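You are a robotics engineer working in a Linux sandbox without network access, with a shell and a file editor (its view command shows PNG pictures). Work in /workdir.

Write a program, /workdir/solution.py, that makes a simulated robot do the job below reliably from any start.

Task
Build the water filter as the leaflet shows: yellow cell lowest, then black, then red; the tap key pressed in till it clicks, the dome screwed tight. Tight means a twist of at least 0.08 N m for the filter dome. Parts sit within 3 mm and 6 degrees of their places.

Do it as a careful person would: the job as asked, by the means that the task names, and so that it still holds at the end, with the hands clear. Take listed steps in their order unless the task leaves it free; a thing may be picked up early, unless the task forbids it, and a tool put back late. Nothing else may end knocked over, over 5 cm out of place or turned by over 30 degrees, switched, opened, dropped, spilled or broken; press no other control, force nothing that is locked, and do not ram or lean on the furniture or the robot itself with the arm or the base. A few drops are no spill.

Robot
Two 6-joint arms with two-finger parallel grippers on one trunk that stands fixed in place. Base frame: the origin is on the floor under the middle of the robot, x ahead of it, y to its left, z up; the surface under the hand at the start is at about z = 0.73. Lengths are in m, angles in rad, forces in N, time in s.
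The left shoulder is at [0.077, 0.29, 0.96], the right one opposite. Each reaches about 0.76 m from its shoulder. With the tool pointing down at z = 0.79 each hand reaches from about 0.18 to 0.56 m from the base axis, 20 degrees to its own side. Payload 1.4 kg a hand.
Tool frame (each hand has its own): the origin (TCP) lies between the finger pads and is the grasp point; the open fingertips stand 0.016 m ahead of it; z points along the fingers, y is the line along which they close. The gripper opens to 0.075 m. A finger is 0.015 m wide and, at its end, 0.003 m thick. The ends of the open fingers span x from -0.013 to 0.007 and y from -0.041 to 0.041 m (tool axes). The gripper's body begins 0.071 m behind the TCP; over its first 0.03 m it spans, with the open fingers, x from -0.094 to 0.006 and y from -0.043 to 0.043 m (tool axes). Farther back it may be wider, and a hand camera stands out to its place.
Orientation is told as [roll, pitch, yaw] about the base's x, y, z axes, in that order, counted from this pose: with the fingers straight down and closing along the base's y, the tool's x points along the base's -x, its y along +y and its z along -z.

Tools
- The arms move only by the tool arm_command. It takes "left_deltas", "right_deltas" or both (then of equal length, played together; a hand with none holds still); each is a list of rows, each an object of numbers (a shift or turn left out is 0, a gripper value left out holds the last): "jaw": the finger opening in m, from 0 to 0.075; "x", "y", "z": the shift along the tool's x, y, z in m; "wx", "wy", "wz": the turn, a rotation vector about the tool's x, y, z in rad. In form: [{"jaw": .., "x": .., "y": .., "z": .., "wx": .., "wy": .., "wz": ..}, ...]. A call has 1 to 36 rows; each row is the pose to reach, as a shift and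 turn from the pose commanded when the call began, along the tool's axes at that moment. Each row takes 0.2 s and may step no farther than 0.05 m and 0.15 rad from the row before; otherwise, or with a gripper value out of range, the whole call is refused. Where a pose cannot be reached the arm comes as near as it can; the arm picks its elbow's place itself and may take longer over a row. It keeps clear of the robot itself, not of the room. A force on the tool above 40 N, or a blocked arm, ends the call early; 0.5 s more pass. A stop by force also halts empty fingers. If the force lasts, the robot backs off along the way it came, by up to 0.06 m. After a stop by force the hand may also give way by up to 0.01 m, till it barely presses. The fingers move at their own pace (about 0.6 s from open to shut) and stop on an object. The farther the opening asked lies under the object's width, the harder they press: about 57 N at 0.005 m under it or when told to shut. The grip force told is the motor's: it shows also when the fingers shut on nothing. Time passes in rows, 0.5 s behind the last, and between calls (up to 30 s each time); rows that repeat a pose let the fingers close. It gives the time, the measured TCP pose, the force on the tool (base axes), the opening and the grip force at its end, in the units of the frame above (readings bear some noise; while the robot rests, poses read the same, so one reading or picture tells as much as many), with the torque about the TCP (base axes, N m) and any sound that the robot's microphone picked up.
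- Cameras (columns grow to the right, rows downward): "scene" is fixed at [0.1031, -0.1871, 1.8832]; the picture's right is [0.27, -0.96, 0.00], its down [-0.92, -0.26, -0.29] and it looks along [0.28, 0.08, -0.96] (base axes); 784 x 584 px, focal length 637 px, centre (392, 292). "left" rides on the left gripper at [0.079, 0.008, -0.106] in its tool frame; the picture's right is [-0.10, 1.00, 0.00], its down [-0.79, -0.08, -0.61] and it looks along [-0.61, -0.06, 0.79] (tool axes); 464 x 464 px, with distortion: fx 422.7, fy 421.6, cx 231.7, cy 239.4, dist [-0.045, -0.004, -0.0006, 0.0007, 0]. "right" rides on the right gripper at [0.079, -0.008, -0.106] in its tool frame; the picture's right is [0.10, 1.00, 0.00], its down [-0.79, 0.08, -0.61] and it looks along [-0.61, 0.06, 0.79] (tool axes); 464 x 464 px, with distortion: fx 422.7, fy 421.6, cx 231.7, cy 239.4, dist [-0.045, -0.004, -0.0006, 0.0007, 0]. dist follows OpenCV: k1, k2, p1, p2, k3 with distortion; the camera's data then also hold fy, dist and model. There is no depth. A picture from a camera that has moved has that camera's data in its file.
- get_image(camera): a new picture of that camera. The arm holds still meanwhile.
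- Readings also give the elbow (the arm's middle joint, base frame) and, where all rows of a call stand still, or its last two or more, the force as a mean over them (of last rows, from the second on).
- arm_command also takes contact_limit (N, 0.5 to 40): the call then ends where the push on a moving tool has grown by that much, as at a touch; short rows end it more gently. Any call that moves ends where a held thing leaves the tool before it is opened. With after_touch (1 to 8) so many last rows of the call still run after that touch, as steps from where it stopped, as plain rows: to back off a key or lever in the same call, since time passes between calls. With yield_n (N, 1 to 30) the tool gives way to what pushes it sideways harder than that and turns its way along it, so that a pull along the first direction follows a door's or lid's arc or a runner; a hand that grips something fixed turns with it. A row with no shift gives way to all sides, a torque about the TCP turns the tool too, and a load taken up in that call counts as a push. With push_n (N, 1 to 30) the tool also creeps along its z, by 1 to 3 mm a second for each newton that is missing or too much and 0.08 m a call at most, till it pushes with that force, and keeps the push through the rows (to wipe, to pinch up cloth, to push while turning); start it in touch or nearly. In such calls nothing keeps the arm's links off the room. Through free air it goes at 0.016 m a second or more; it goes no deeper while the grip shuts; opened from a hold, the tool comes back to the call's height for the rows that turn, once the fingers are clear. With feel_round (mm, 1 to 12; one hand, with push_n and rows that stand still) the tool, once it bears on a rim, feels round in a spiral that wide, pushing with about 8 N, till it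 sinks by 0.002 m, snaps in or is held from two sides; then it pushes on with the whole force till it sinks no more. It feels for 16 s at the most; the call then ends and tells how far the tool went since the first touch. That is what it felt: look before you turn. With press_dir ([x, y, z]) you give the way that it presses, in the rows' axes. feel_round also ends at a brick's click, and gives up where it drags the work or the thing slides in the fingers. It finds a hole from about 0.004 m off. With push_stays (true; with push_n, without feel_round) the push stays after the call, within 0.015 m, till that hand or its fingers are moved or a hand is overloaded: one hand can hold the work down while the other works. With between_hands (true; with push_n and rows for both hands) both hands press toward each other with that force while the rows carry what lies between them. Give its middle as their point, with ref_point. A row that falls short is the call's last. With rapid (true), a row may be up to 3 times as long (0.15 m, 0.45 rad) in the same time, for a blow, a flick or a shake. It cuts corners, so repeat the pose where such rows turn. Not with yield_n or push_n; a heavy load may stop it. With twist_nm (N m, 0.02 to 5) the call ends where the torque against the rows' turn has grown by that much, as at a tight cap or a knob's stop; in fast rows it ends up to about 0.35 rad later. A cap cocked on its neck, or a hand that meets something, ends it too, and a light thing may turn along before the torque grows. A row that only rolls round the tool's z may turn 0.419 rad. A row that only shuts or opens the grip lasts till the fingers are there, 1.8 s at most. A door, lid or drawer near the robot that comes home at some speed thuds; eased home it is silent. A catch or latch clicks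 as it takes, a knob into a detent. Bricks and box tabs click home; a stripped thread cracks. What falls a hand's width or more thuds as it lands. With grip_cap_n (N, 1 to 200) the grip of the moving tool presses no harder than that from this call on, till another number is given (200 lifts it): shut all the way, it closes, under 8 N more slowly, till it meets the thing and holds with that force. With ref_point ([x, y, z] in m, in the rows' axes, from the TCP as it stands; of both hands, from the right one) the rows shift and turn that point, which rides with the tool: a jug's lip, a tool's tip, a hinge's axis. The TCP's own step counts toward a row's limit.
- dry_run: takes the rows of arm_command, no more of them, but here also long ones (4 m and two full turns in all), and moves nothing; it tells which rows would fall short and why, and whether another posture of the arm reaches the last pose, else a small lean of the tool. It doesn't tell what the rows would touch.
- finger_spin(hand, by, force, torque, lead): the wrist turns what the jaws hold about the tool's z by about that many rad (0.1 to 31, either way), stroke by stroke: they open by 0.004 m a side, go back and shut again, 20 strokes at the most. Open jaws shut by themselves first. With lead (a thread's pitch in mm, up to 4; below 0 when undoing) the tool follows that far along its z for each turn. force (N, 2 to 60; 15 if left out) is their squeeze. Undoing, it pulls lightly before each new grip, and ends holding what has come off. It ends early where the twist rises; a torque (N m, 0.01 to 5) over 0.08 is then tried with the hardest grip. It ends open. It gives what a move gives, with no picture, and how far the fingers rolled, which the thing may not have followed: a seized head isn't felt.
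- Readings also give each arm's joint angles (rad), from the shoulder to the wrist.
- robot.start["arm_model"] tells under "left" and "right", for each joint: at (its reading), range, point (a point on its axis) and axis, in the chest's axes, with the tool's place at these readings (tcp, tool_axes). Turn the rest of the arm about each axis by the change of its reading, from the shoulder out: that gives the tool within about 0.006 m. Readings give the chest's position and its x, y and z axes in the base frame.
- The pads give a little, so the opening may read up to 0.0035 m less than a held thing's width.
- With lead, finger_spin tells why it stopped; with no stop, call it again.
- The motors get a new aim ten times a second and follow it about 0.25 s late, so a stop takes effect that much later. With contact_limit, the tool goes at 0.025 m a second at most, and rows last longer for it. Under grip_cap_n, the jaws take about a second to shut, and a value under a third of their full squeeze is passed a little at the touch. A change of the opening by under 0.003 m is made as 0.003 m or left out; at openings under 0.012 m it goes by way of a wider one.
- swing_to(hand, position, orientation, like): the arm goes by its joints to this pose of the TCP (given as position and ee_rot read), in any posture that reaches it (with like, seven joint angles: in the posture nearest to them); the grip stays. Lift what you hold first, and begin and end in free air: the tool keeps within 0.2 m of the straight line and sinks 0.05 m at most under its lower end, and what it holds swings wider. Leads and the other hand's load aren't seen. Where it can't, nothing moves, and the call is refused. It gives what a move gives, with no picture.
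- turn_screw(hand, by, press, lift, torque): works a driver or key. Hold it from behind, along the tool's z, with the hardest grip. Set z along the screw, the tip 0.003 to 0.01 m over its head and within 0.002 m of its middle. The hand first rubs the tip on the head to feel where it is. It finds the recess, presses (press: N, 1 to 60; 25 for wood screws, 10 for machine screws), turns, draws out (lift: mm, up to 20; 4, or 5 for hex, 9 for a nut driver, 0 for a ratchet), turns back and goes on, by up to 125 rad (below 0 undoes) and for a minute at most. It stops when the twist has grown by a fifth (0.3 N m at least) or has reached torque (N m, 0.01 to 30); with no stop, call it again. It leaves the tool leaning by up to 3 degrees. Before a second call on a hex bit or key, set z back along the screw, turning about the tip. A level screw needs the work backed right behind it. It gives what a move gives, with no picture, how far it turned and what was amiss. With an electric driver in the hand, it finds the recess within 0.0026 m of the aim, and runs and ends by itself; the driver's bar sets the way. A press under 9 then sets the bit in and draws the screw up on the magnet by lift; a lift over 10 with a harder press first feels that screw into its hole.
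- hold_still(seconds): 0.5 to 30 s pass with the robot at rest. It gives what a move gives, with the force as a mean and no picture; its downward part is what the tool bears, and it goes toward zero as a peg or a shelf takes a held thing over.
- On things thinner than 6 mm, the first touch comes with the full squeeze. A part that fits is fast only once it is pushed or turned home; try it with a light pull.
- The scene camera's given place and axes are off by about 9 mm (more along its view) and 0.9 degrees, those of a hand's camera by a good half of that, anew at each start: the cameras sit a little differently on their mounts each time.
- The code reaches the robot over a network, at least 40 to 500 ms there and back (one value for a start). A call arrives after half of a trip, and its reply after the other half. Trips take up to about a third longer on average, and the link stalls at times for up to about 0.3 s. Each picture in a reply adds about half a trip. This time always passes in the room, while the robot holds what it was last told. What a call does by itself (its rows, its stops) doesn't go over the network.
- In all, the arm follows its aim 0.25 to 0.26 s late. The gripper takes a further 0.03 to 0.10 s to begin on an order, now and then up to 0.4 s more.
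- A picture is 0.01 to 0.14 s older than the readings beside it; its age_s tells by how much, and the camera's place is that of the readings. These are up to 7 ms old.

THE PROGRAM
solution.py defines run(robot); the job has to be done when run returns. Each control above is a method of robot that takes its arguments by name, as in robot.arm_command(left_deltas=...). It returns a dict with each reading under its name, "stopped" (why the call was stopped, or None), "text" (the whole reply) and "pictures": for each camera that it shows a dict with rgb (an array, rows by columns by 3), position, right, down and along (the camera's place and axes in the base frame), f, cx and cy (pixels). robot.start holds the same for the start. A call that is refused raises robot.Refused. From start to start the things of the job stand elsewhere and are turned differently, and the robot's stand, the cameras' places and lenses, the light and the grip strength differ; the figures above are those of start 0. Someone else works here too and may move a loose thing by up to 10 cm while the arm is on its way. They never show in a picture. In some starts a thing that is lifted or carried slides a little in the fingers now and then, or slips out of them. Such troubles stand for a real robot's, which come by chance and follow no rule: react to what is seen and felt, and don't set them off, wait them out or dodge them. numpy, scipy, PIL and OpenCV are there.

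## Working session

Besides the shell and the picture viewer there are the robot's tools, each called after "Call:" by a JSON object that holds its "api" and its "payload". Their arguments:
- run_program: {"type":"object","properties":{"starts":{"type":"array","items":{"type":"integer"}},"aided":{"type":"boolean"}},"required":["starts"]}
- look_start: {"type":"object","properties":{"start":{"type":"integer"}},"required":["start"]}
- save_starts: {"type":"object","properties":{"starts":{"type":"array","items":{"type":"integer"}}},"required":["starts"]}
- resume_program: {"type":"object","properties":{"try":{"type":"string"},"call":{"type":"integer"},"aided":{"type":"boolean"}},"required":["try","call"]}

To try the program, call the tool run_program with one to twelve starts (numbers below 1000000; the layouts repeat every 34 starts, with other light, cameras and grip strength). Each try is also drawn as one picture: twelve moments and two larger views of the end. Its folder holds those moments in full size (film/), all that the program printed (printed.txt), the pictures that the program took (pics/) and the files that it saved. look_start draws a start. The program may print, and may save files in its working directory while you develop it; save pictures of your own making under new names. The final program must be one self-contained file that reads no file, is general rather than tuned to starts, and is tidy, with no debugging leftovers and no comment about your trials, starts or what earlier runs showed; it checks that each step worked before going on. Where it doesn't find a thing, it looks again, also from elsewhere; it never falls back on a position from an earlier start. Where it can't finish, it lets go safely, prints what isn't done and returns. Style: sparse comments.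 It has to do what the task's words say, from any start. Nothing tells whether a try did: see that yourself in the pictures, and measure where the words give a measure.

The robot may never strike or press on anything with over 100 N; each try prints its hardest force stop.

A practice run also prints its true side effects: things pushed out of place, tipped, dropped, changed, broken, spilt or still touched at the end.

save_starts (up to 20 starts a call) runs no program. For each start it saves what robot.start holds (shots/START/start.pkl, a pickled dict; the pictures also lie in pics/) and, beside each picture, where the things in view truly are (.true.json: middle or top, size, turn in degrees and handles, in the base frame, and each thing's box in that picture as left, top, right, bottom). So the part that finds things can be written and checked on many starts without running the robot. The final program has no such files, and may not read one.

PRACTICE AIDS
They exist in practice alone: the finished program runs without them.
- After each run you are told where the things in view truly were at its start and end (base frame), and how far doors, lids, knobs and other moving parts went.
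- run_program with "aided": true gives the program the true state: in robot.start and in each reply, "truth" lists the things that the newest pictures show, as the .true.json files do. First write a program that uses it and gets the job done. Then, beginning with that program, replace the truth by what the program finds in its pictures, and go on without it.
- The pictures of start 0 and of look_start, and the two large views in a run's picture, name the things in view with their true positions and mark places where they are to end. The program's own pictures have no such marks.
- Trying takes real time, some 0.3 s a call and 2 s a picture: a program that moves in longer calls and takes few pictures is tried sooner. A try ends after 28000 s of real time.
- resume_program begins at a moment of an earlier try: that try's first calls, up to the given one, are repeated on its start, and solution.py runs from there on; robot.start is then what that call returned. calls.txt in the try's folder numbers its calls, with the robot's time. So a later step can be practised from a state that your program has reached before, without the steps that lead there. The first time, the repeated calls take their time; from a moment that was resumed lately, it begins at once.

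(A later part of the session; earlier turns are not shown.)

```bash
cd /workdir && cat dev/p4.py dev/p5.py
```

```text
# ---------------------------------------------------------------- moving the arms

JOINTS = [0, 1, 3, 4, 5, 6]


def between(A, B, stride, swing):
    """Poses on the straight way from A to B, without A."""
    d = gap(B, A)
    n = max(1, math.ceil(norm(d[:3]) / stride), math.ceil(norm(d[3:]) / swing))
    return [nudged(A, d * i / n) for i in range(1, n + 1)]


class Arm(Linkage):
    """Drives one arm's soft joints to true poses, making up for their friction."""

    STIFFNESS = np.array([80, 80, 80, 12, 12, 12])
    FRICTION = np.array([5, 9, 6, 7, 7, 6]) * 1e-3
    FINE = np.array([0.6, 0.6, 0.6, 1.2, 1.2, 2]) * 1e-3

    def __init__(self, robot, side):
        super().__init__(side)
        self.robot = robot
        self.q, self.way, self.drive, self.offset = None, np.zeros(6), np.zeros(6), np.zeros(3)
        self.held, self.grip, self.jaw, self.other, self.heard = None, 0, WIDE, None, ""
        self.read(robot.start)
        self.command = self.nominal(self.q)

    def read(self, reply):
        q = np.array(reply[self.side + "_joint angles"])[JOINTS]
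        if self.q is not None:
            self.way = np.clip(self.way + (q - self.q) / 0.003, -1, 1)
        self.q, self.opening = q, reply[self.side + "_grip_width"]

    @property
    def pose(self):
        return self.tool(self.q, self.way)

    def jacobian(self, q):
        links = self.links(q)
        P, A = self.joint_lines(links)
        return np.vstack([np.cross(A, (links[5] @ self.rest)[:3, 3] - P).T, A.T])

    def strain(self):
        """How far the joints lie behind their command."""
        q = self.solve_nominal(self.command)
        return np.zeros(6) if q is None else q - self.q

    def wrench(self):
        """The force and torque with which the tool presses, from the joints' strain."""
        scale = 1 / (self.STIFFNESS * self.FRICTION)
        J = self.jacobian(self.q).T * scale[:, None]
        torque = self.STIFFNESS * self.strain()
        return np.linalg.solve(J.T @ J + np.diag([1e-3] * 3 + [4] * 3), J.T @ (torque * scale))

    def send(self, commands, **options):
        """Plays joint commands, a row each. Tells why the arm stopped short, if it did."""
        poses = []
        for T in self.nominal(np.clip(commands, self.LOW, self.HIGH)):
            poses += between(poses[-1] if poses else self.command, T, 0.048, 0.145)
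        while poses:
            batch, poses = poses[:36], poses[36:]
            steps = [gap(inverse(self.command) @ T, np.eye(4)).tolist() for T in batch]
            rows = [dict(zip(("x", "y", "z", "wx", "wy", "wz"), step), jaw=self.jaw) for step in steps]
            try:
                reply = self.robot.arm_command(**{self.side + "_deltas": rows}, **options)
            except self.robot.Refused as refusal:
                raise Failed(f"a move was refused ({refusal})") from refusal
            self.read(reply)
            self.other.read(reply)
            self.heard += reply["text"]
            stopped = reply["stopped"] or "out of reach" in reply["text"]
            self.command = self.nominal(self.q) if stopped else batch[-1]
            if stopped:
                self.drive[:] = 0
            for arm in (self, self.other):
                if arm.held and (arm.opening < arm.grip / 2 or arm is self and "left the tool" in reply["text"]):
                    lost, arm.held = arm.held, None
                    raise Dropped(lost.name, arm.pose[:3, 3])
            if stopped:
                return stopped
        return None

    def follow(self, postures, push=np.zeros(6), **options):
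        """Moves the joints through the postures, pressing with a force and torque (or one for each posture)."""
        commands, mark = [], self.q.copy()
        for q, load in zip(postures, np.broadcast_to(push, (len(postures), 6))):
            turned = abs(q - mark) > self.FINE
            self.drive = np.where(turned, np.sign(q - mark), self.drive)
            mark = np.where(turned, q, mark)
            commands.append(q + self.drive * self.FRICTION + self.jacobian(q).T @ load / self.STIFFNESS)
        return self.send(commands, **options)

    def line(self, *poses, stride=0.02, swing=0.1):
        """Postures on the straight ways from the present pose through the given ones."""
        corners = [self.pose] + [shifted(T, self.offset) for T in poses]
        postures = [self.solve(T, -0.01) for A, B in itertools.pairwise(corners) for T in between(A, B, stride, swing)]
        if any(q is None for q in postures):
            raise Unreachable
        return postures

    def glide(self, *poses, stride=0.02):
        if self.follow(self.line(*poses, stride=stride)):
            raise Failed("the arm met something")

    def settle(self, T, back=Z, within=1.2 * MM, tries=3):
        """Brings the free tool to T, with fresh run-ups from the direction back where one move isn't exact enough."""
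        self.glide(shifted(T, 0.008 * back), T, stride=0.008)
        for _ in range(tries):
            miss = gap(T, self.pose)[:3]
            if norm(miss) < within:
                break
            self.offset = np.clip(self.offset + 0.6 * miss, -0.006, 0.006)
            self.glide(*[shifted(T, 0.012 * back)] * 2, T, stride=0.0065)

    def set_jaw(self, opening, rows=3, **options):
        self.jaw = float(np.clip(opening, 0, WIDE))
        return self.send([self.q] * rows, **options)


class Body:
    """Balls that cover an arm, for keeping it clear of things."""

    LINKS = [(1, 0.08, 1.06, 0.04), (1, 0.08, 1.15, 0.04), (1, 0.08, 1.224, 0.05), (2, 0.13, 1.284, 0.045),
             (2, 0.2, 1.284, 0.035), (2, 0.26, 1.284, 0.035), (2, 0.325, 1.284, 0.043), (3, 0.365, 1.265, 0.04),
             (3, 0.385, 1.21, 0.04), (4, 0.325, 1.21, 0.042), (5, 0.325, 1.165, 0.036)]
    WRIST = 9
    HAND = [(x, y, -87, 17) for x in (-79, -56, -33, -10) for y in (-36, -12, 12, 36)] + \
           [(x, 0, -122, 11) for x in (0, 20, 40, 60)] + [(86, 0, -115, 20)]
    FINGER = [(4.5, 1.4, 14.8, 1.5), (-4, 1.4, 14.8, 1.5), (4, 2.2, 8, 2.2), (-9, 2.2, 8, 2.2), (3.5, 2.8, 0, 2.8),
              (-16, 2.8, 0, 2.8), (2.5, 3.8, -11, 3.8), (-11, 3.8, -11, 3.8), (-24, 3.8, -11, 3.8)] + \
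             [(6 - r - share * width, r + 0.5, z, r) for z, r, width in ((-22, 6, 33), (-35, 8.5, 40), (-50, 11.5, 48), (-64, 12, 74))
              for share in (0, 0.5, 1)]

    def __init__(self, arm, opening, held=None):
        self.arm = arm
        links = np.array(self.LINKS)
        self.link, self.on_link = links[:, 0].astype(int), np.c_[links[:, 1], np.full(len(links), 0.3 * arm.sign), links[:, 2]]
        finger = np.array(self.FINGER)
        balls = [np.array(self.HAND) * MM] + [np.c_[c, finger[:, 3]] * MM for c in on_fingers(finger[:, :3], opening)]
        if held:
            balls.append(np.c_[apply(held.pose, held.shape.corners), np.full(len(held.shape.corners), 2 * MM)])
        self.on_tool = np.vstack(balls)[:, :3]
        self.radii = np.r_[links[:, 3], np.vstack(balls)[:, 3]]
        self.tips = np.r_[np.zeros(len(links), bool), self.on_tool[:, 2] > -0.04]

    def centres(self, postures):
        arm = self.arm
        links = arm.shoulder() @ arm.links(postures + arm.slip(arm.weight(postures[len(postures) // 2]), 0))
        carriers, tool = links[:, self.link], links[:, 5] @ arm.rest
        on_link = (carriers[..., :3, :3] @ self.on_link[..., None])[..., 0] + carriers[..., :3, 3]
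        return np.concatenate([on_link, self.on_tool @ tool[:, :3, :3].transpose(0, 2, 1) + tool[:, None, :3, 3]], 1)


class Room:
    """What one arm has to keep clear of: the furniture, the parts and the other arm.

    The fingertips need only a fifth of the margin from the parts named in snug, and then from the board.
    A wary arm also stays higher than the parts whose places aren't known.
    """

    def __init__(self, world, arm, opening=None, held=None, ignore=(), snug=(), alone=False, wary=False):
        self.arm, self.body = arm, Body(arm, max(arm.opening, arm.jaw) if opening is None else opening, held)
        self.things = [thing for thing in world.things.values() if thing.name not in ignore]
        self.middle, self.snug = world.middle, snug
        known = [*world.things, *(a.held.name for a in world.arms if a.held)]
        self.level = BOARD + wary * max([shape.height for name, shape in SHAPES.items() if name not in known], default=0)
        other = Body(arm.other, arm.other.opening, arm.other.held)
        self.others = None if alone else (other.centres(arm.other.q[None])[0], other.radii)

    def clearance(self, postures):
        centres, radii = self.body.centres(np.array(postures)), self.body.radii
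        radii, slack = (np.broadcast_to(a, centres.shape[:2]) for a in (radii, 1 + 4 * self.body.tips * bool(self.snug)))
        x, y, z = np.moveaxis(centres, -1, 0)
        ahead, aside = x - self.middle[0], y - self.middle[1]
        board = np.maximum.reduce([z - self.level, abs(aside) - 0.432, -0.202 - ahead])
        back_lip = np.maximum.reduce([0.146 - ahead, z - 0.755, abs(aside) - 0.432])
        leaflet = np.maximum((0.16 + (z - TABLE) * 0.45 - ahead) * 0.9, aside + 0.08)
        towel = np.maximum(aside + 0.6, z - 0.82)
        own_stand = np.maximum(x - 0.19, z - 0.9)
        own_trunk = np.maximum(x - 0.1, abs(y) - 0.15)
        free = np.minimum((np.minimum.reduce([z - TABLE, board, back_lip, leaflet]) - radii) * slack,
                          np.minimum.reduce([towel, own_stand, own_trunk, 0.485 - aside, 0.32 - ahead]) - radii)
        for thing in self.things:
            near = norm(centres - thing.middle) < thing.shape.radius + thing.shape.height / 2 + radii + 0.03
            apart = thing.shape.distance(apply(inverse(thing.pose), centres[near])) - radii[near]
            free[near] = np.minimum(free[near], apart * (slack[near] if thing.name in self.snug else 1))
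        wrist_over_shoulder = norm(centres[:, Body.WRIST, :2] - self.arm.pivots[0, :2]) - 0.06
        free = np.minimum(free.min(1), wrist_over_shoulder)
        if self.others is not None:
            points, sizes = self.others
            close = norm(np.clip(points, centres.min((0, 1)), centres.max((0, 1))) - points) < 0.13
            if close.any():
                apart = cdist(centres.reshape(-1, 3), points[close]) - sizes[close]
                free = np.minimum(free, (apart.min(1).reshape(len(free), -1) - radii).min(1) - 0.012)
        return free

    def route(self, goal, margin, rng):
        """A short chain of postures to the goal that keeps the margin, or as much of it as its ends do."""
        lengths = np.array([0.4, 0.45, 0.35, 0.2, 0.2, 0.08])
        nodes = np.array([self.arm.q, goal])
        ends = np.minimum(self.clearance(nodes) - 1.5 * MM, margin)

        def passable(a, b):
            q = np.linspace(a, b, 2 + int(norm((b - a) * lengths) / 0.008))
            needed = np.minimum((ends + 0.2 * norm((q[:, None] - nodes[:2]) * lengths)).min(1), margin)
            return (self.clearance(q[::3]) >= needed[::3]).all() and (self.clearance(q) >= needed).all()

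        if passable(*nodes):
            return list(nodes)
        for T in map(self.arm.tool, nodes):
            ways_out = [self.arm.solve(shifted(T, unit(way) * length))
                        for way in (Z, -T[:3, 2], Z - X, 0.3 * Z - X) for length in (0.03, 0.07, 0.13)]
            nodes = np.vstack([nodes, *(q for q in ways_out if q is not None)])
        cost, checked, seeds = np.zeros((0, 0)), set(), nodes
        for spread in (0.15, 0.25, 0.15, 0.35, 0.25, 0.5, 0.7):
            a, b = seeds[rng.integers(len(seeds), size=(2, 70))]
            more = a + rng.uniform(0, 0.6, (70, 1)) * (b - a) + rng.normal(size=(70, 6)) * spread * [0.6, 1, 1, 1, 0.6, 0.6]
            more = np.clip(more + [0, -0.6 * spread, 0, 0, 0, 0], self.arm.LOW + 0.1, self.arm.HIGH - 0.1)
            nodes = np.vstack([nodes, more[self.clearance(more) > margin]])
            before, cost = cost, cdist(nodes * lengths, nodes * lengths) ** (1 + spread) + 0.02
            cost[:len(before), :len(before)] *= before > 0
            for _ in range(120):
                towards_goal = dijkstra(cost, indices=1, return_predecessors=True)[1]
                chain = [0]
                while towards_goal[chain[-1]] >= 0:
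                    chain.append(towards_goal[chain[-1]])
                if chain[-1] != 1:
                    break
                for i, j in itertools.pairwise(chain):
                    if (i, j) not in checked and not passable(nodes[i], nodes[j]):
                        cost[i, j] = cost[j, i] = 0
                        break
                    checked.add((i, j))
                else:
                    return list(nodes[chain])
        if margin > 0.008:
            return self.route(goal, margin / 2, rng)
        raise Failed("no free way for the arm")


def paced(arm, chain, pace):
    """Postures along a chain, a row apart, that ease off towards its end."""
    fine = np.vstack([np.linspace(a, b, 25)[1:] for a, b in itertools.pairwise(chain)])
    fine = np.vstack([chain[0], fine])
    T = arm.nominal(fine)
    turned = Rotation.from_matrix(T[1:, :3, :3] @ T[:-1, :3, :3].transpose(0, 2, 1)).magnitude()
    rows = np.maximum.reduce([norm(np.diff(T[:, :3, 3], axis=0)) / 0.04, turned / 0.13, abs(np.diff(fine, axis=0)).max(1) / 0.16])
    along = np.r_[0, np.cumsum(rows / pace)]
    marks = np.linspace(0, along[-1], math.ceil(along[-1]) + 1)
    marks = np.r_[marks[1:-1], along[-1] - min(0.25, along[-1] / 4), along[-1]]
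    return list(np.array([np.interp(marks, along, column) for column in fine.T]).T)


# ---------------------------------------------------------------- looking and reaching

class Rig:
    """Both arms and their cameras, with what is known of the room."""

    def __init__(self, robot):
        self.robot, self.rng = robot, np.random.default_rng(0)
        self.left, self.right = self.arms = [Arm(robot, side) for side in ("left", "right")]
        self.left.other, self.right.other = self.right, self.left
        scene = robot.start["pictures"]["scene"]
        u, _, v = np.linalg.svd(np.c_[scene["right"], scene["down"], scene["along"]])
        self.world = World(self.arms, pose(scene["position"], u @ v))
        self.things = self.world.things
        self.margin, self.built, self.let_go_at = 0.03, [], None
        self.parking = {arm: self.out_of_view(arm) for arm in self.arms}

    def out_of_view(self, arm):
        """A posture on the arm's own side in which it hides little of the work top from the scene camera."""
        ready = np.array([0, -0.15, 1.85, 1.35, math.pi / 2, 0])
        postures = ready + self.rng.uniform([-0.9, -0.9, -0.8, -0.8, 0, 0], [0.1, 0.2, 0.9, 0.1, 0, 0], (500, 6))
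        room = self.room(arm, alone=True)
        x, _, z = room.body.centres(postures)[:, Body.WRIST].T
        postures = postures[(room.clearance(postures) > 0.04) & (x > 0.15) & (abs(z - 1.29) < 0.15)]
        eye = self.world.scene[:3, 3]
        rays = unit(np.array(list(itertools.product(np.arange(0.26, 0.68, 0.05), np.arange(-0.44, 0.5, 0.05), [0.77]))) - eye)
        balls = room.body.centres(postures) - eye
        hidden = ((balls ** 2).sum(2)[..., None] - (balls @ rays.T) ** 2 < (room.body.radii[:, None] + 0.02) ** 2).any(1)
        return postures[np.argmin(hidden.mean(1) + 0.025 * norm(postures - ready))]

    def room(self, arm, **options):
        return Room(self.world, arm, **{"held": arm.held, **options})

    def travel(self, arm, goal, pace=1.0, **options):
        """Takes a free way to a posture."""
        if goal is None:
            raise Unreachable
        chain = self.room(arm, **options).route(goal, self.margin, self.rng)
        if arm.follow(paced(arm, chain, pace)):
            raise Failed("the arm was stopped on its way")
        arm.offset = np.zeros(3)

    def park(self, arm):
        if abs(self.parking[arm] - arm.q).max() > 0.1:
            self.travel(arm, self.parking[arm], wary=True)

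    def snap(self, arm=None):
        """A new picture from an arm's camera or the scene camera, with the fingers masked."""
        name = arm.side if arm else "scene"
        picture = self.robot.get_image(camera=name)["pictures"][name]
        view = View(arm, arm.q.copy(), arm.way.copy()) if arm else View()
        shot = Shot(picture, self.world.camera(view)[0])
        if arm:
            if arm.opening > 0.06 and not arm.held and self.world.finger_sightings(arm) < 4:
                self.world.see_fingers(shot, view, arm.opening)
            shot.mask_fingers(shot.camera @ inverse(arm.mount()), arm.opening)
        for other in self.arms:
            if other is not arm:
                body = Body(other, other.opening)
                shot.mask_balls(body.centres(other.q[None])[0][~body.tips], body.radii[~body.tips])
                if shot.depth(other.pose[:3, 3]) > 0.1:
                    shot.mask_fingers(other.pose, other.opening, own=False)
        return shot, view

    def observe(self, arm=None, skip=()):
        shot, view = self.snap(arm)
        return shot, view, self.world.recognise_all(shot, view, skip)

    def view(self, arm, point, distances, liking, count=500, margin=0.02):
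        """Moves a free hand to the best-liked posture from which its camera sees the point beside the fingertips."""
        sight = unit(arm.camera_rest[:3, :3] @ [0, -0.2, 1])
        azimuth = math.atan2(point[1] - 0.3 * arm.sign, point[0] - 0.06)
        arm.jaw, options = WIDE, []
        for _ in range(count):
            R = aim(azimuth + self.rng.uniform(-1.5, 1.5), self.rng.uniform(-0.6, 0.8)) @ turn(X * self.rng.uniform(-0.3, 0.3))
            T = pose(point - R @ (arm.camera_rest[:3, 3] + sight * self.rng.uniform(*distances)), R)
            if (q := arm.solve(T, 0.15)) is not None:
                options.append((liking(q, apply(T, arm.camera_rest[:3, 3])) - 0.3 * norm(q - arm.q), q))
        if options:
            free = self.room(arm, wary=True).clearance([q for _, q in options]) > max(self.margin + 0.005, margin)
            options = sorted(itertools.compress(options, free), key=lambda option: -option[0])
        for _, q in options[:12:4]:
            with contextlib.suppress(Failed):
                return self.travel(arm, q, wary=True)
        raise Failed("no place to look from")

    def survey(self):
        """Finds the parts, and calibrates each arm by seeing them from several postures."""
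        for arm in self.arms:
            self.park(arm)
        self.world.discover(*self.snap())
        for arm in self.arms:
            visited = []

            def novelty(q, eye):
                return min([norm((q - other) * [0.5, 0.5, 0.5, 1, 1, 1]) for other in visited], default=0)

            for offset in (0.3, 0.33, 0.18, 0.18, 0.02, 0.02, 0.0):
                shot, view, _ = self.observe(arm)
                self.world.discover(shot, view)
                visited.append(arm.q)
                point = np.r_[self.world.middle + [-0.04, offset * arm.sign], 0.78]
                with contextlib.suppress(Failed):
                    self.view(arm, point, (0.25, 0.38), novelty, 300)
            self.observe(arm)
            self.park(arm)
        self.margin = 0.015
        for name in SHAPES:
            if name not in self.things or not self.things[name].close_looks:
                with contextlib.nullcontext() if name == "tank" else contextlib.suppress(Failed):
                    self.locate(name)

    def review(self):
        """Checks in a scene picture that the loose parts are where they were, and finds those that aren't."""
        for arm in self.arms:
            self.park(arm)
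        shot, view, matches = self.observe()
        lost = {name: self.things.pop(name) for name, thing in list(self.things.items())
                if name not in [*matches, *self.built] and shot.in_view(thing.shape, thing.pose) > 0.5}
        self.world.discover(shot, view)
        for name, thing in lost.items():
            thing.close_looks = 0
            self.things.setdefault(name, thing)
        return shot, view

    def look_at(self, point, unlike=None, steep=0.8):
        """Brings a free hand's camera close to a point, if need be so that it sees it along another line of sight."""
        def liking(q, eye):
            sight = unit(point - eye)
            return 4 * min(-sight[2] - steep, 0) + (0 if unlike is None else 4 * min(norm(sight - unlike), 0.7))

        for arm in sorted((a for a in self.arms if not a.held), key=lambda a: -a.sign * point[1]):
            with contextlib.suppress(Failed):
                self.park(arm.other)
                self.view(arm, point, (0.19, 0.28), liking)
                return arm
        raise Failed("no place to look from")

    def watch(self, arm, point):
        """Brings the free arm's camera to where it sees a point from the side, past the other arm."""
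        body = Body(arm.other, arm.other.opening)
        balls = body.centres(arm.other.q[None])[0][~body.tips]

        def liking(q, eye):
            past = (cdist(np.linspace(eye, point, 12), balls) - body.radii[~body.tips]).min()
            return 40 * min(past, 0.05) - 3 * abs(unit(eye - point)[2] - 0.45)

        self.view(arm, point, (0.26, 0.34), liking, 900, 0.045)

    def inspect(self, name, place):
        """Looks closely for a part around a place, however it lies, and confirms it from a second side."""
        shot, view, _ = self.observe(self.look_at(place), skip=[name])
        self.things.pop(name, None)
        self.world.screen(shot)
        spots = self.world.spots(place, 0.1)
        match, anyhow = self.world.seek(shot, view, name, spots), False
        if not plain(match) or match.edges < 0.75:
            if (odd := self.world.seek(shot, view, name, spots, anyhow=True)).quality > match.quality + 0.08:
                match, anyhow = odd, True
        if not convincing(match):
            return False
        self.world.adopt(shot, view, name, match, anyhow)
        middle = self.things[name].middle
        if name not in self.observe(self.look_at(middle, unit(middle - shot.camera[:3, 3])))[2]:
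            del self.things[name]
        return name in self.things

    def locate(self, name, hint=None):
        """A loose part as seen from close by; looks wider and wider while it isn't found."""
        shot, view = self.review()
        if name in self.things and self.things[name].close_looks:
            return self.things[name]

        def places():
            if name in self.things:
                yield self.things[name].middle
            if convincing(match := self.world.seek(shot, view, name, self.world.spots(), anyhow=True)):
                yield apply(match.pose, SHAPES[name].middle)
            if hint is not None:
                yield np.r_[hint[:2], BOARD]
            for aside, ahead in itertools.product((-0.14, -0.3, -0.46, 0.0, 0.16, 0.32), (-0.12, 0.06)):
                yield np.r_[self.world.middle + [ahead, aside], BOARD]

        for place in places():
            with contextlib.suppress(Failed):
                if self.inspect(name, place):
                    return self.things[name]
        raise Failed(f"the {name} was not found")
```

```bash
cd /workdir && cat dev/p6.py
```

```text
# ---------------------------------------------------------------- how the parts are held and joined

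class Joint:
    """How a part is held and where it goes, in millimetres.

    The fingers close at the height grip, aside from the axis, where the part has that width. Its bottom meets
    its base at mouth above the board, sits at seat, and comes straight down by lift. Where it misses, its
    edge (of that radius) is dipped in at a lean.
    """

    def __init__(self, base, grip, width, mouth, seat, lift, radius, lean, aside=0):
        self.base, self.lean = base, lean
        self.grip, self.width, self.mouth, self.seat, self.lift, self.radius, self.aside = \
            np.array([grip, width, mouth, seat, lift, radius, aside]) * MM


STEPS = {
    "key": Joint("tank", 31, 7.6, 57.5, 42, 45, 6.6, 0.25),
    "case": Joint("tank", 39, 14, 25.5, 22, 125, 27.3, 0.05),
    "deck": Joint("tank", 22.5, 50, 125, 117, 35, 66, 0.05),
    "sleeve": Joint("deck", 61.5, 49, 143.5, 91.2, 75, 20.6, 0.11),
    "yellow": Joint("sleeve", 16, 33, 156.2, 96, 38, 16.5, 0.13),
    "black": Joint("sleeve", 16, 33, 156.2, 116, 38, 16.5, 0.13),
    "red": Joint("sleeve", 16, 33, 156.2, 136, 38, 16.5, 0.13),
    "dome": Joint("deck", 17, 58, 156.2, 142.5, 60, 24.6, -0.09),
    "ring": Joint("deck", 67, 3.5, 137.5, 129.8, 85, 70, 0.05, aside=68.2),
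    "lid": Joint("ring", 30, 25, 214.8, 206.8, 35, 66, 0.05),
}
SUNK = ("yellow", "black")
WATCHED = ("deck", "ring", "lid")
TAP = np.array([-0.1, 0, 0])
SPINS = [pose(R=turn(Z * a * math.pi / 12)) for a in range(24)]
FINGERTIPS = np.array([[5.5, 0, 16], [-5, 0, 16], [-15.8, 0, 3.8]]) * MM


class Hold:
    """A way to hold a part: fingers turned by R close on its point centre, where it has that width."""

    def __init__(self, centre, R, width, awkward):
        self.hand = pose(centre - R @ [-MM, 0, 11 * MM], R)
        self.width, self.awkward = width, awkward
        self.opening = min(width + (0.024 if width > 0.02 else 0.018), WIDE)


def holds(name, pitches=np.arange(0, 0.8, 0.125)):
    joint = STEPS[name]
    return [Hold(Z * joint.grip + Y * aside, aim(math.pi / 2 * (name == "key"), pitch), joint.width, 0.6 * abs(pitch))
            for pitch in pitches for aside in {joint.aside, -joint.aside}]


def stem_holds(leans=(0, 0.2, 0.4, 0.6)):
    """Holds across the key's stem, which leave its paddle free for the other hand."""
    return [Hold(Z * (6 if flip > 0 else 3.5) * MM,
                 turn(Z * roll) @ turn(-Y * (lean + 0.4 * (flip < 0))) @ np.array([[0, 0, 1], [0, -flip, 0], [flip, 0, 0]]),
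                 0.014, 0.8 * abs(roll) + 0.3 * abs(lean) + 0.2 * (flip < 0))
            for flip, lean, roll in itertools.product((1, -1), leans, (0, -0.2, 0.2, -0.4, 0.4))]


def twins(name):
    """The turns that leave a part looking the same."""
    if name == "key":
        return SPINS[::12]
    return SPINS + [S @ pose(Z * 0.02, turn(X * math.pi)) for S in SPINS if name in CELLS]


def upward(hand):
    """The steepest way up that lies between the fingers."""
    return unit(Z - hand[:3, 1] * hand[2, 1])


def entry(name, hand):
    """How far a part goes into its mouth before it is let go; hand is the tool's pose in the part's frame."""
    joint = STEPS[name]
    if name in CELLS:
        return apply(hand, FINGERTIPS)[:, 2].min() - 1.5 * MM
    return joint.mouth - joint.seat - 6 * MM * (name == "key")


class Handler(Rig):
    """Picks parts up and puts them down."""

    SNUG = np.diag(np.array([0.8 * MM, 0.3 * MM, 0.8 * MM, 0.008, 0.02, 0.008]) ** 2)
    SLIDING = np.diag(np.array([4 * MM, 0.3 * MM, 4 * MM, 0.015, 0.12, 0.015]) ** 2)

    def rate(self, arm, hands, rise, **room):
        """How well the arm can come down by rise to each of the tool poses; minus infinity where it can't."""
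        ways = {}
        for i, T in enumerate(hands):
            if T[2, 2] < 0.2 and (low := arm.solve(T, 0.06)) is not None:
                if (high := arm.solve(shifted(T, upward(T) * rise), 0.06)) is not None:
                    ways[i] = [low, (low + high) / 2, high]
        rates = np.full(len(hands), -np.inf)
        if ways:
            q = np.array(list(ways.values()))
            free = self.room(arm, alone=True, held=None, **room).clearance(q.reshape(-1, 6)).reshape(-1, 3).min(1)
            leeway = np.minimum(q - arm.LOW, arm.HIGH - q).min((1, 2))
            ease = (np.minimum(free / 0.015, 1) + 0.7 * np.minimum(leeway / 0.35, 1)
                    - 0.15 * abs(q[:, 0, 4] - math.pi / 2) - 0.08 * abs(q[:, 0, 5]))
            rates[list(ways)] = np.where(free > 2 * MM, ease, -np.inf)
        return rates

    def standoff(self, name):
        return SHAPES[name].height - STEPS[name].grip + 0.035

    def picks(self, thing, options):
        """The ways to pick a thing up with one of the holds, the best first: rating, arm, hold and twin."""
        found, turns = [], twins(thing.name)
        for arm, hold in itertools.product(self.arms, options):
            rates = self.rate(arm, [thing.pose @ S @ hold.hand for S in turns], self.standoff(thing.name),
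                              opening=hold.opening, snug=[thing.name])
            if rates.max() > -np.inf:
                found.append((rates.max() - hold.awkward, arm, hold, turns[rates.argmax()]))
        return sorted(found, key=lambda way: -way[0])

    def pick(self, thing, arm, hold, twin):
        name = thing.name
        self.park(arm.other)
        arm.jaw = hold.opening
        hand = thing.pose @ twin @ hold.hand
        self.travel(arm, arm.solve(shifted(hand, upward(hand) * self.standoff(name)), 0))
        seen = name in self.observe(arm)[2]
        thing.close_looks = 0
        if not seen:
            raise Failed(f"the {name} is not where it was")
        hand = thing.pose @ twin @ hold.hand
        arm.settle(hand, upward(hand), 1.8 * MM)
        self.grasp(arm, name, hold, thing.pose @ twin)
        del self.things[name]
        arm.glide(shifted(hand, 0.03 * Z), stride=0.012)

    def grasp(self, arm, name, hold, T):
        """Closes the fingers on a part that has the pose T, which centres it and squares it between them."""
        arm.set_jaw(0, 5)
        if abs(arm.opening + 1.2 * MM - hold.width) > 2.8 * MM:
            arm.set_jaw(hold.opening)
            raise Failed(f"the {name} did not come to lie well in the fingers")
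        planned = inverse(hold.hand)
        miss = gap(inverse(arm.pose) @ T, planned)
        arm.held, arm.grip = Thing(name, nudged(planned, miss * [1, 0, 1, 0, 1, 0]), self.SNUG), arm.opening

    def gauge(self, arm, cameras):
        """Measures the held part, which may have slid, and the things around it in the same pictures."""
        held, hand = arm.held, arm.pose
        L = both(hand[:3, :3]) @ lever(held.assumed[:3, 3] - 0.01 * Z)
        part = self.things[held.name] = Thing(held.name, hand @ held.assumed, L @ self.SLIDING @ L.T)
        for camera in cameras:
            self.observe(camera)
        del self.things[held.name]
        slid, snug = gap(part.pose, part.assumed), L @ self.SNUG @ L.T
        if slid @ np.linalg.solve(snug + part.doubt, slid) < 12:
            part.spread = snug
            self.world.adjust()
        else:
            held.assumed = inverse(arm.pose) @ part.pose
        held.pose = inverse(arm.pose) @ part.pose
        return part.close_looks

    def release(self, arm, rise):
        held, arm.held = arm.held, None
        T = arm.pose @ held.pose
        self.let_go_at = T[:3, 3]
        arm.set_jaw(arm.grip + (0.007 if held.name == "key" else 0.014), 4)
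        self.things[held.name] = Thing(held.name, T, doubt_of(2 * MM, 3 * MM, 0.04, 0.04))
        self.back_off(arm, rise)

    def back_off(self, arm, rise):
        """Raises the hand by as much of rise as it can reach."""
        hand = arm.pose
        for share in (1, 0.7, 0.4, 0.2):
            with contextlib.suppress(Unreachable):
                arm.glide(shifted(hand, upward(hand) * rise * share), stride=0.012)
                return

    def free_spots(self, name, arm):
        """Roomy places on the board that suit the arm, the best first."""
        grid = np.array(list(itertools.product(np.arange(-0.16, 0.11, 0.025), np.arange(-0.38, 0.39, 0.025))))
        girth = SHAPES[name].radius
        grid = grid[(grid[:, 0] > girth - 0.19) & (grid[:, 0] < 0.13 - girth) & (abs(grid[:, 1]) < 0.42 - girth)]
        grid = grid + self.world.middle
        room = np.min([norm(grid - t.middle[:2]) - t.shape.radius - girth for t in self.things.values() if t.name != name], 0)
        worth = np.minimum(room, 0.06) - 0.12 * norm(grid - [0.4, 0.24 * arm.sign])
        spots = []
        for i in np.argsort(-worth):
            if room[i] > 0.008 and all(norm(grid[i] - spot) > 0.06 for spot in spots):
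                spots.append(grid[i])
        return spots[:5]

    def landing(self, arm, name, hand, opening):
        """The best way to put a part down on the board, held at hand: its rating and the part's pose."""
        best = (-np.inf, None)
        for rank, spot in enumerate(self.free_spots(name, arm)):
            for tilt in 0, -0.3, 0.3, -0.6, 0.6, -1.57, 1.57:
                R = turn(Y * tilt) @ (LYING_KEY if name == "key" else np.eye(3))
                poses = [resting(SHAPES[name], spot, S[:3, :3] @ R) for S in SPINS]
                rates = self.rate(arm, [T @ hand for T in poses], 0.04, opening=opening, ignore=[name], snug=[name])
                rates = rates - 0.1 * rank - 1.5 * abs(tilt)
                if name == "key":
                    rates = rates + [T[:2, 2] @ unit([0.06, 0.3 * arm.sign] - spot) for T in poses]
                best = max(best, (rates.max(), poses[rates.argmax()]), key=lambda way: way[0])
                if rates.max() > 1:
                    return best
        return best

    def put_down(self, arm):
        name, hand = arm.held.name, inverse(arm.held.pose)
        rating, T = self.landing(arm, name, hand, arm.grip + 0.014)
        if rating == -np.inf:
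            raise Failed(f"there is no place to put the {name} down")
        self.travel(arm, arm.solve(shifted(T @ hand, 0.04 * Z), 0))
        self.gauge(arm, [arm])
        arm.follow(arm.line(T @ inverse(arm.held.pose), stride=0.008))
        arm.follow([arm.q] * 3, np.r_[-1.5 * Z, 0, 0, 0])
        self.release(arm, self.standoff(name))

    def relocate(self, thing):
        """Sets a part that can't be taken to its seat as it lies onto a better place, and more upright."""
        name = thing.name
        options = stem_holds(np.arange(-1, 1.1, 0.25)) if name == "key" else holds(name, np.arange(-2.4, 2.5, 0.2))
        ways = [(rating + self.landing(arm, name, hold.hand, hold.width + 0.014)[0], arm, hold, twin)
                for rating, arm, hold, twin in self.picks(thing, options)[:12]]
        rating, arm, hold, twin = max(ways, key=lambda way: way[0], default=[-np.inf] * 4)
        if rating == -np.inf:
            raise Failed(f"the {name} lies where it can't be taken")
        self.pick(thing, arm, hold, twin)
        self.put_down(arm)
```

```bash
cd /workdir && cat dev/p7.py dev/spy.py dev/x6.py
```

```text
# ---------------------------------------------------------------- building the filter

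def pressing(force):
    return np.r_[-force * Z, 0, 0, 0]


class Builder(Handler):
    """Does the leaflet's steps."""

    def seat(self, name, height=None):
        """The part's pose on its base, at its seat's height or another one."""
        base = righted(self.things[STEPS[name].base].pose)
        x, y, _ = apply(base, TAP * (name == "key"))
        return pose([x, y, BOARD + (STEPS[name].seat if height is None else height)], base[:3, :3])

    def renew_stack(self):
        """Lets the next pictures tell afresh where the tank and its parts are, since they may have shifted."""
        T = settled("tank", self.things["tank"].pose)
        tank = self.things["tank"] = Thing("tank", T, doubt_of(2 * MM, 0.3 * MM, 0.004, 0.02))
        for name in self.built:
            self.things[name] = Thing(name, self.seat(name), doubt_of(0.6 * MM, 0.3 * MM, 0.004, 0.05), tank)
        self.world.adjust(1)

    def rate_puts(self, arm, name, hand, width):
        goal = self.seat(name, STEPS[name].mouth - entry(name, hand))
        turns = twins(name)[:len(SPINS)]
        return self.rate(arm, [goal @ S @ hand for S in turns], STEPS[name].lift, opening=width + 0.006,
                         ignore=[name] + ["tank"] * (name == "key"), snug=["tank", *self.built])

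    def fetch(self, thing):
        """Takes a part in a hold in which it can be set in; tells the arm, or None if there's no such hold."""
        name = thing.name
        if name == "key" and tilt_of(thing.pose) > 0.7:
            return self.fetch_lying_key(thing)
        ways = []
        for rating, arm, hold, twin in self.picks(thing, holds(name)):
            puts = self.rate_puts(arm, name, hold.hand, hold.width)
            ways.append((0.7 * rating + puts.max() + 0.5 * np.isfinite(puts).mean(), arm, hold, twin))
        rating, arm, hold, twin = max(ways, key=lambda way: way[0], default=[-np.inf] * 4)
        if rating == -np.inf:
            return None
        self.pick(thing, arm, hold, twin)
        return arm

    def meeting(self, giver, offered, grip):
        """The best pose in which one hand offers the key and the other takes it with the hold grip."""
        taker, options = giver.other, []
        offering = self.room(giver, opening=0.013, held=None, alone=True)
        taking = self.room(taker, opening=grip.opening, held=None, alone=True)
        for _ in range(2500):
            R = aim(self.rng.uniform(-1.7, 0.3) * giver.sign, self.rng.uniform(0.3, 1.5)) @ turn(Z * self.rng.uniform(-2, 2))
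            hand = pose(self.rng.uniform([0.3, -0.12, 0.94], [0.44, 0.12, 1.06]), R)
            if (offer := giver.solve(hand, 0.2)) is None:
                continue
            for twin in twins("key"):
                T = hand @ offered @ twin @ grip.hand
                take, wait = (taker.solve(shifted(T, -back * T[:3, 2]), 0.15) for back in (0, 0.05))
                if take is not None and wait is not None:
                    a, b = offering.body, taking.body
                    apart = cdist(a.centres(offer[None])[0], b.centres(take[None])[0]) - a.radii[:, None] - b.radii
                    apart[np.ix_(a.tips, b.tips)] = 1
                    free = min(offering.clearance([offer])[0], taking.clearance([take, wait]).min(), 0.04)
                    ease = min(giver.leeway(offer), taker.leeway(take), 0.5)
                    if apart.min() > 0.018 and free > 0.015:
                        options.append((min(apart.min(), 0.035) * 40 + free * 20 + ease, hand, twin))
            if len(options) > 40:
                break
        return max(options, key=lambda o: o[0], default=None)

    def fetch_lying_key(self, thing):
        """Picks the key up by its stem and hands it over to be held by its paddle."""
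        grips = {}
        for arm in self.arms:
            rated = [(self.rate_puts(arm, "key", hold.hand, hold.width).max() - hold.awkward, hold)
                     for hold in holds("key", (0, 0.15, 0.3, 0.45))]
            grips[arm] = max(rated, key=lambda o: o[0])
        for _, giver, hold, twin in self.picks(thing, stem_holds())[:10]:
            rating, grip = grips[giver.other]
            if rating > -np.inf and self.meeting(giver, inverse(hold.hand), grip):
                self.pick(thing, giver, hold, twin)
                self.hand_over(giver, grip)
                return giver.other
        return None

    def hand_over(self, giver, grip):
        taker = giver.other
        self.gauge(giver, [giver])
        if not (meeting := self.meeting(giver, giver.held.pose, grip)):
            raise Failed("the hands can't meet")
        _, hand, twin = meeting
        self.travel(giver, giver.solve(hand, 0))

        def before(distance):
            return giver.pose @ giver.held.pose @ twin @ grip.hand @ pose(-Z * distance)

        taker.jaw = grip.opening + 0.004
        self.travel(taker, taker.solve(before(0.05), 0))
        self.gauge(giver, [giver, taker])
        taker.glide(before(0.022))
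        self.gauge(giver, [taker, giver])
        taker.settle(before(0), -before(0)[:3, 2])
        self.grasp(taker, "key", grip, giver.pose @ giver.held.pose @ twin)
        giver.held = None
        giver.set_jaw(0.034, 4)
        giver.glide(giver.pose @ pose(-Z * 0.05))
        giver.set_jaw(WIDE)
        self.gauge(taker, [giver, taker])
        self.park(giver)

    def enter(self, arm, mouth, depth, radius, lean, toward):
        """Lowers the held part into its mouth under a light push; tells by how much it stays short of the depth.

        With a lean, its edge dips in first and leads it to the middle before it is righted.
        """
        hand, dip, bias = inverse(arm.held.pose), radius * abs(lean), toward * 2 * MM * bool(lean)
        tilted = pose(mouth[:3, 3], turn(np.cross(Z, toward) * lean) @ mouth[:3, :3])
        arm.settle(shifted(tilted, Z * (dip + 2.5 * MM) - bias) @ hand)
        sunk = min(dip + 2 * MM, depth)
        stages = [(shifted(tilted, -bias), 3, 0, 0),
                  (shifted(tilted, -bias - Z * MM), 2, 0.2, 1.5),
                  (shifted(tilted, -Z * sunk / 2), 3, 1, 2),
                  (shifted(mouth, -Z * sunk), math.ceil(abs(lean) / 0.025) + 1, 1, 2.5),
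                  (shifted(mouth, -Z * depth), 3 + math.ceil(depth / 0.006), 0, 2.5),
                  (shifted(mouth, -Z * depth), 2, 0, 4)]
        if not lean:
            stages = [(shifted(mouth, -Z * sunk), 4, 0, 0), (shifted(mouth, -Z * sunk), 3, 0, 2), *stages[-2:]]
        postures, pushes, A, push = [], [], arm.pose @ arm.held.pose, np.zeros(6)
        for B, rows, sideways, down in stages:
            B, last, push = shifted(B, arm.offset), push, pressing(down) + np.r_[toward * sideways, 0, 0, 0]
            for share in np.arange(1, rows + 1) / rows:
                postures.append(arm.solve(nudged(A, gap(B, A) * share) @ hand, 0))
                pushes.append(last + (push - last) * share)
            A = B
        if any(q is None for q in postures):
            raise Unreachable
        arm.follow(postures, pushes)
        return (arm.pose @ arm.held.pose)[2, 3] - mouth[2, 3] + depth

    def insert(self, arm):
        """Carries the held part to its mouth and sets it in."""
        name = arm.held.name
        joint = STEPS[name]
        self.gauge(arm, [None, arm] if name in WATCHED else [arm])
        rates = self.rate_puts(arm, name, inverse(arm.held.pose), arm.grip)
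        if rates.max() == -np.inf:
            raise Failed(f"the {name} can't be set in as it is held")
        twin, cameras = twins(name)[rates.argmax()], [arm]

        def over(height):
            return self.seat(name, joint.mouth + height) @ twin @ inverse(arm.held.pose)

        def measure(watched):
            if watched and len(cameras) == 1:
                with contextlib.suppress(Failed):
                    self.watch(arm.other, self.seat(name, joint.mouth)[:3, 3])
                    cameras.insert(0, arm.other)
            self.renew_stack()
            self.gauge(arm, cameras)

        self.park(arm.other)
        self.travel(arm, arm.solve(over(joint.lift - entry(name, inverse(arm.held.pose))), 0))
        measure(name in WATCHED)
        if not any(self.things[base].close_looks for base in ("tank", *self.built)):
            raise Failed("the tank is not where it was")
        for angle in (None, 0, math.pi, math.pi / 2, -math.pi / 2):
            arm.glide(over(0.012), stride=0.012)
            measure(bool(angle))
            depth = entry(name, inverse(arm.held.pose))
            toward = turn(Z * (angle or 0)) @ unit(arm.pose[:3, 0] * [1, 1, 0])
            with contextlib.suppress(Unreachable):
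                if self.enter(arm, self.seat(name, joint.mouth) @ twin, depth, joint.radius,
                              0 if angle is None else joint.lean, toward) < min(3 * MM, 0.6 * depth):
                    return twin
        arm.glide(over(0.012), stride=0.012)
        raise Failed(f"the {name} does not go in")

    def press_key(self, arm, twin):
        """Pushes the held key harder and harder, till it clicks."""
        arm.heard = ""
        for force in (6, 9, 11, 12.5, 14, 16, 18, 20):
            q = arm.solve(self.seat("key", (arm.pose @ arm.held.pose)[2, 3] - BOARD) @ twin @ inverse(arm.held.pose), 0)
            arm.follow([arm.q if q is None else q] * 3, pressing(force))
            if clicked := "snap" in arm.heard or "click" in arm.heard:
                break
        arm.follow([arm.q] * 2, pressing(2))
        return clicked

    def sits(self, name):
        thing, seat = self.things[name], self.seat(name)
        miss = thing.middle - apply(seat, thing.shape.middle)
        askew = abs(thing.pose[:3, 0] @ seat[:3, 1]) if name == "key" else 0
        return norm(miss[:2]) < 3 * MM and abs(miss[2]) < 2.5 * MM and max(tilt_of(thing.pose), askew) < 0.09

    def check(self, name, cameras):
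        """Tells by sight whether a part that was let go at its seat sits there. If not, it is noted where it is seen."""
        seat = self.seat(name, max(STEPS[name].seat, STEPS[name].mouth - 0.02 if name in CELLS else 0))
        for camera in [*cameras, None, None]:
            self.renew_stack()
            part = self.things[name] = Thing(name, seat, doubt_of(2 * MM, 3 * MM, 0.04, 0.06))
            shot = self.observe(camera or self.look_at(part.middle, steep=0.9 if name in SUNK else 0.7))[0]
            if self.sits(name) if part.close_looks else name in SUNK and self.shows_in_sleeve(shot, name):
                return True
        if not part.close_looks:
            del self.things[name]
        return False

    def shows_in_sleeve(self, shot, name):
        shape = SHAPES[name]
        top = apply(self.seat(name), np.array([[x, y, 20] for x in range(-10, 11, 2) for y in range(-10, 11, 2)]) * MM)
        top = top[shot.unscreened(top, shape) & shot.unmasked(shot.pixels(top))]
        return len(top) > 10 and sample(shot.colours[shape.colours[0]], shot.pixels(top)[None]).mean() > 0.4

    def recover(self):
        """Gets both hands empty and clear."""
        for arm in self.arms:
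            with contextlib.suppress(Failed):
                if not arm.held and arm.jaw < 0.02:
                    arm.set_jaw(0.03)
                if self.room(arm, held=None).clearance([arm.q])[0] < 0.06:
                    self.back_off(arm, 0.08)
        for arm in sorted(self.arms, key=lambda a: bool(a.held)):
            with contextlib.suppress(Failed):
                if arm.held:
                    self.put_down(arm)
                self.park(arm)

    def fit(self, name, hint):
        if not (arm := next((a for a in self.arms if a.held), None)):
            if hint is not None and norm((hint - self.seat(name)[:3, 3])[:2]) < 0.09 and self.check(name, []):
                return
            thing = self.locate(name, hint)
            if not (arm := self.fetch(thing)):
                thing.close_looks = 0
                self.relocate(thing)
                raise Failed(f"the {name} had to be set down elsewhere first")
        twin = self.insert(arm)
        clicked = name == "key" and self.press_key(arm, twin)
        self.release(arm, STEPS[name].lift)
        if not (self.check(name, [arm.other if name in WATCHED else arm]) or clicked):
            raise Failed(f"the {name} does not sit right")

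    def do_step(self, name):
        self.let_go_at = None
        for _ in range(8):
            try:
                self.fit(name, self.let_go_at)
                self.built.append(name)
                self.renew_stack()
                return
            except Failed as trouble:
                print(f"{trouble}; trying again")
                if isinstance(trouble, Dropped):
                    self.let_go_at = trouble.place
                self.recover()
        raise Failed(f"the {name} could not be fitted")

    def widest_arc(self):
        """The arm and hold that can turn the dome farthest at a stroke, and the spins it runs from and to."""
        ways = []
        for arm, hold in itertools.product(self.arms, holds("dome")):
            rates = self.rate(arm, [self.seat("dome") @ S @ hold.hand for S in SPINS], 0.06, opening=WIDE, snug=["dome"])
            rates = np.tile(rates, 2)
            for first, steps in itertools.product(range(len(SPINS)), range(2, 11)):
                worth = min(rates[first:first + steps + 1].min(), 1.3) + 0.12 * steps - hold.awkward
                ways.append((worth, arm, hold, (first + steps) * math.pi / 12, first * math.pi / 12))
        worth, *way = max(ways, key=lambda way: way[0])
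        if worth == -np.inf:
            raise Failed("the dome can't be turned from anywhere")
        return way

    def build(self):
        self.survey()
        for name in STEPS:
            self.do_step(name)
            if name == "dome":
                self.tighten()


def run(robot):
    builder = Builder(robot)
    try:
        builder.build()
    except Failed as trouble:
        print(f"Stopped: {trouble}. Not done: {', '.join(name for name in STEPS if name not in builder.built)}.")
    builder.recover()

# ======== development only
import pickle, time, traceback
np.set_printoptions(precision=4, suppress=True, linewidth=170)
SHORT={'filter tank':'tank','tap key':'key','mineral stone case':'case','filter deck':'deck','cartridge sleeve':'sleeve','sand cell':'yellow','charcoal cell':'black','resin cell':'red','filter dome':'dome','tank ring':'ring','tank lid':'lid','teak board':'board'}
class Spy:
    def __init__(s,r): s.r=r; s.start=r.start; s.Refused=r.Refused; s.log=[]; s.tag=''; s.truth={}; s.fits=[]; s.t=0; s.eat(r.start)
    def eat(s,o): s.truth.update({SHORT[t['name']]:t for t in o.get('truth',[]) if t['name'] in SHORT}); s.t=o.get('t',s.t)
    def __getattr__(s,n):
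        def f(**k):
            o=getattr(s.r,n)(**k); s.log.append(dict(o,call=n,tag=s.tag,args=k)); s.eat(o)
            if o.get('stopped'): log('   [stop]',o['stopped'])
            for l in o.get('text','').split('\n'):
                if 'sound' in l or 'heard' in l or 'out of reach' in l: log('   [txt]',l)
            return o
        return f
SPY=None
def log(*a):
    with open('dev.txt','a') as f: print(f'[{len(SPY.log)} {SPY.t:.0f}s]',*a,file=f)
def mm(v): return (np.asarray(v)*1e3).round(1)
_init=Shot.__init__
def _i(self,*a): _init(self,*a); self.index=len(SPY.log)-1
Shot.__init__=_i
_find=Shot.find
def _f(self,shape,*a,**k):
    m=_find(self,shape,*a,**k)
    if m.pose is not None and m.shown>.1: SPY.fits.append((self.index,next((n for n,s in SHAPES.items() if s is shape),None),inverse(self.camera)@m.pose,m.edges,m.colour,m.shown,self.camera,np.packbits(self.masked>0)))
    return m
Shot.find=_f
def spied(f):
    def run(robot):
        global SPY
        SPY=Spy(robot)
        try: f(SPY)
        except Exception: log(traceback.format_exc()[-900:])
        finally: pickle.dump((robot.start,SPY.log),open('log.pkl','wb')); pickle.dump(SPY.fits,open('fits.pkl','wb')); pickle.dump(FOLLOW,open('follow.pkl','wb')); print('cpu',round(time.process_time()))
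    return run
FOLLOW=[]
_fo=Arm.follow
def _follow(self,postures,push=np.zeros(6),**k):
    q0=self.q.copy(); r=_fo(self,postures,push,**k)
    FOLLOW.append(dict(side=self.side,q0=q0,P=np.array(postures),q=self.q.copy(),drive=self.drive.copy(),push=np.array(push),held=self.held and self.held.name,stop=r,strain=self.strain(),i=len(SPY.log)-1)); return r
Arm.follow=_follow
def rel(a,b): return mm(gap(a,b))
def wrap(cls,name,after=None,before=None):
    f=getattr(cls,name)
    def g(self,*a,**k):
        c=before(self,*a,**k) if before else None
        try: r=f(self,*a,**k)
        except Failed as e:
            if not getattr(e,'told',0): e.told=1; log('  FAIL in',name,':',e,'@',[x.name+':%d'%x.lineno for x in traceback.extract_tb(e.__traceback__) if x.name!='g'][:4])
            raise
        if after: after(self,r,c,*a,**k)
        return r
    setattr(cls,name,g)
def tru(n):
    t=SPY.truth; return (mm(np.array(t[n]['centre'])-t['tank']['centre']-[.019,0,0]).round().astype(int).tolist(),t[n]['tilt'],t[n]['yaw']) if n in t else None
def save(s,n):
    r=s.robot; s.robot=s.left.robot=s.right.robot=None; import copyreg,io
    class P(pickle.Pickler):
        def persistent_id(_,o): return o.__name__ if isinstance(o,type) and globals().get(o.__name__) is o and o.__name__ in('Builder','Arm','World','Thing','View','Shape') else None
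    with open(f'state_{n}.pkl','wb') as f: P(f).dump(s)
    s.robot=s.left.robot=s.right.robot=r
def load(f,robot):
    class U(pickle.Unpickler):
        def persistent_load(_,i): return globals()[i]
    s=U(f).load(); s.robot=s.left.robot=s.right.robot=robot
    for t in list(s.things.values())+[x[0] for v in s.world.views for x in v.sightings if x[0]]: t.shape=SHAPES[t.name]
    return s
def _tag(s,n): SPY.tag=n; log('==',n); save(s,n)
wrap(Builder,'do_step',before=_tag)
wrap(Builder,'fit')
wrap(Builder,'survey',lambda s,r,c:log('survey missing',[n for n in SHAPES if n not in s.things or not s.things[n].close_looks]))
wrap(Builder,'inspect',lambda s,r,c,n,p:log(' inspect',n,p.round(3),r,r and ('tilt %.0f'%math.degrees(tilt_of(s.things[n].pose)),mm(s.things[n].middle-s.things['tank'].pose[:3,3]-.0625*Z)),tru(n)))
wrap(Builder,'pick',lambda s,r,c,t,a,h,S:log(' pick',t.name,a.side,'awk %.2f w %.1f/%.1f'%(h.awkward/.6,a.grip*1e3,a.opening*1e3),rel(a.held.pose,inverse(h.hand))[[0,2,4]]))
wrap(Builder,'gauge',lambda s,r,c,a,cs:(r==0 or a.held.assumed is not c[0] or norm(gap(a.held.pose,c[1])[:3])>.001) and log('  gauge',r,'SLID' if a.held.assumed is not c[0] else '',rel(a.held.pose,c[1])),before=lambda s,a,cs:(a.held.assumed,a.held.pose))
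wrap(Builder,'enter',lambda s,r,c,a,m,d,ra,l,t:log(' enter lean',l,'depth',mm(d),'short',mm(r),rel(a.pose@a.held.pose,m)[[0,1,3,4]]))
wrap(Builder,'press_key',lambda s,r,c,a,S:log(' press',r,rel(a.pose@a.held.pose,s.seat('key')@S),FOLLOW[-2]['push'][2]))
wrap(Builder,'check',lambda s,r,c,n,cs:log(' check',n,r,n in s.things and rel(s.things[n].pose,s.seat(n))[:5],'true',tru(n)))
wrap(Builder,'put_down',lambda s,r,c,a:log(' put down',c,s.things[c].middle.round(3),'tilt %.2f'%tilt_of(s.things[c].pose)),before=lambda s,a:a.held.name)
wrap(Builder,'hand_over',lambda s,r,c,g,h:log(' handed over w %.1f'%(g.other.grip*1e3),rel(g.other.held.pose,inverse(h.hand))))
_run=run
def tighten(self):
    robot=self.robot; robot.tag='screw'; log('== screw'); save(self,'screw')
    arm,hold,a0,a1=self.widest_arc(); F=float(np.random.default_rng(int(robot.start['right_position'][0]*1e4)).choice([3,7])); log(arm.side,'pitch %.2f arc %.0f F %.0f'%(hold.awkward/.6,math.degrees(a0-a1),F))
    self.park(arm.other); D=self.seat('dome')
    at=lambda a:D@pose(R=turn(Z*a))@hold.hand
    arm.jaw=WIDE; self.travel(arm,arm.solve(shifted(at(a0),.06*Z),0)); self.renew_stack(); self.observe(arm); D[:3,3]=self.things['dome'].pose[:3,3]
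    def yaws(): return np.array([robot.truth[n]['yaw'] for n in('dome','sleeve','deck','tank')])
    y0=yaws(); last=[y0,np.zeros(4)]
    def tell(w):
        self.snap(arm); t=robot.truth; l=robot.log[-2]; last[1]=last[1]+(yaws()-last[0]+180)%360-180; last[0]=yaws()
        log(w,'z %.1f'%((arm.pose@inverse(hold.hand))[2,3]*1e3-742),'ft',l[arm.side+'_ft_torque'][2],l[arm.side+'_wrist_force'][2],'lag',mm(arm.strain()[3:]).round(),last[1],t['dome']['centre'][2],t['dome']['tilt'])
    def spin(): return a+gap(arm.pose,at(a))[5]
    tight=False; arm.heard=''
    for stroke in range(9):
        arm.settle(at(a0)); arm.set_jaw(0,5); a=a0; D[:3,3]=(arm.pose@inverse(hold.hand))[:3,3]; arm.offset[:]=0
        for A in np.array_split(np.arange(a0,a1,-.06)[1:],3):
            r=arm.follow([arm.solve(at(b),0) for b in A],pressing(F)); a=A[-1]; a=spin(); D[2,3]=(arm.pose@inverse(hold.hand))[2,3]
            tell('s%d a %.2f/%.2f'%(stroke,a0-a,a0-A[-1])); tight=bool(r) or abs(last[1][2])>25 or abs(last[1][3])>8 or 'crack' in arm.heard or abs(a-A[-1])>.2
            if tight: break
        arm.set_jaw(WIDE,4); tell('open')
        if tight: break
        arm.follow([arm.solve(at(b),0) for b in np.arange(a,a0,.12)])
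    self.back_off(arm,.06)
    STEPS['dome'].seat=robot.truth['dome']['centre'][2]-BOARD-.0295
Builder.tighten=tighten
run=spied(_run)
```

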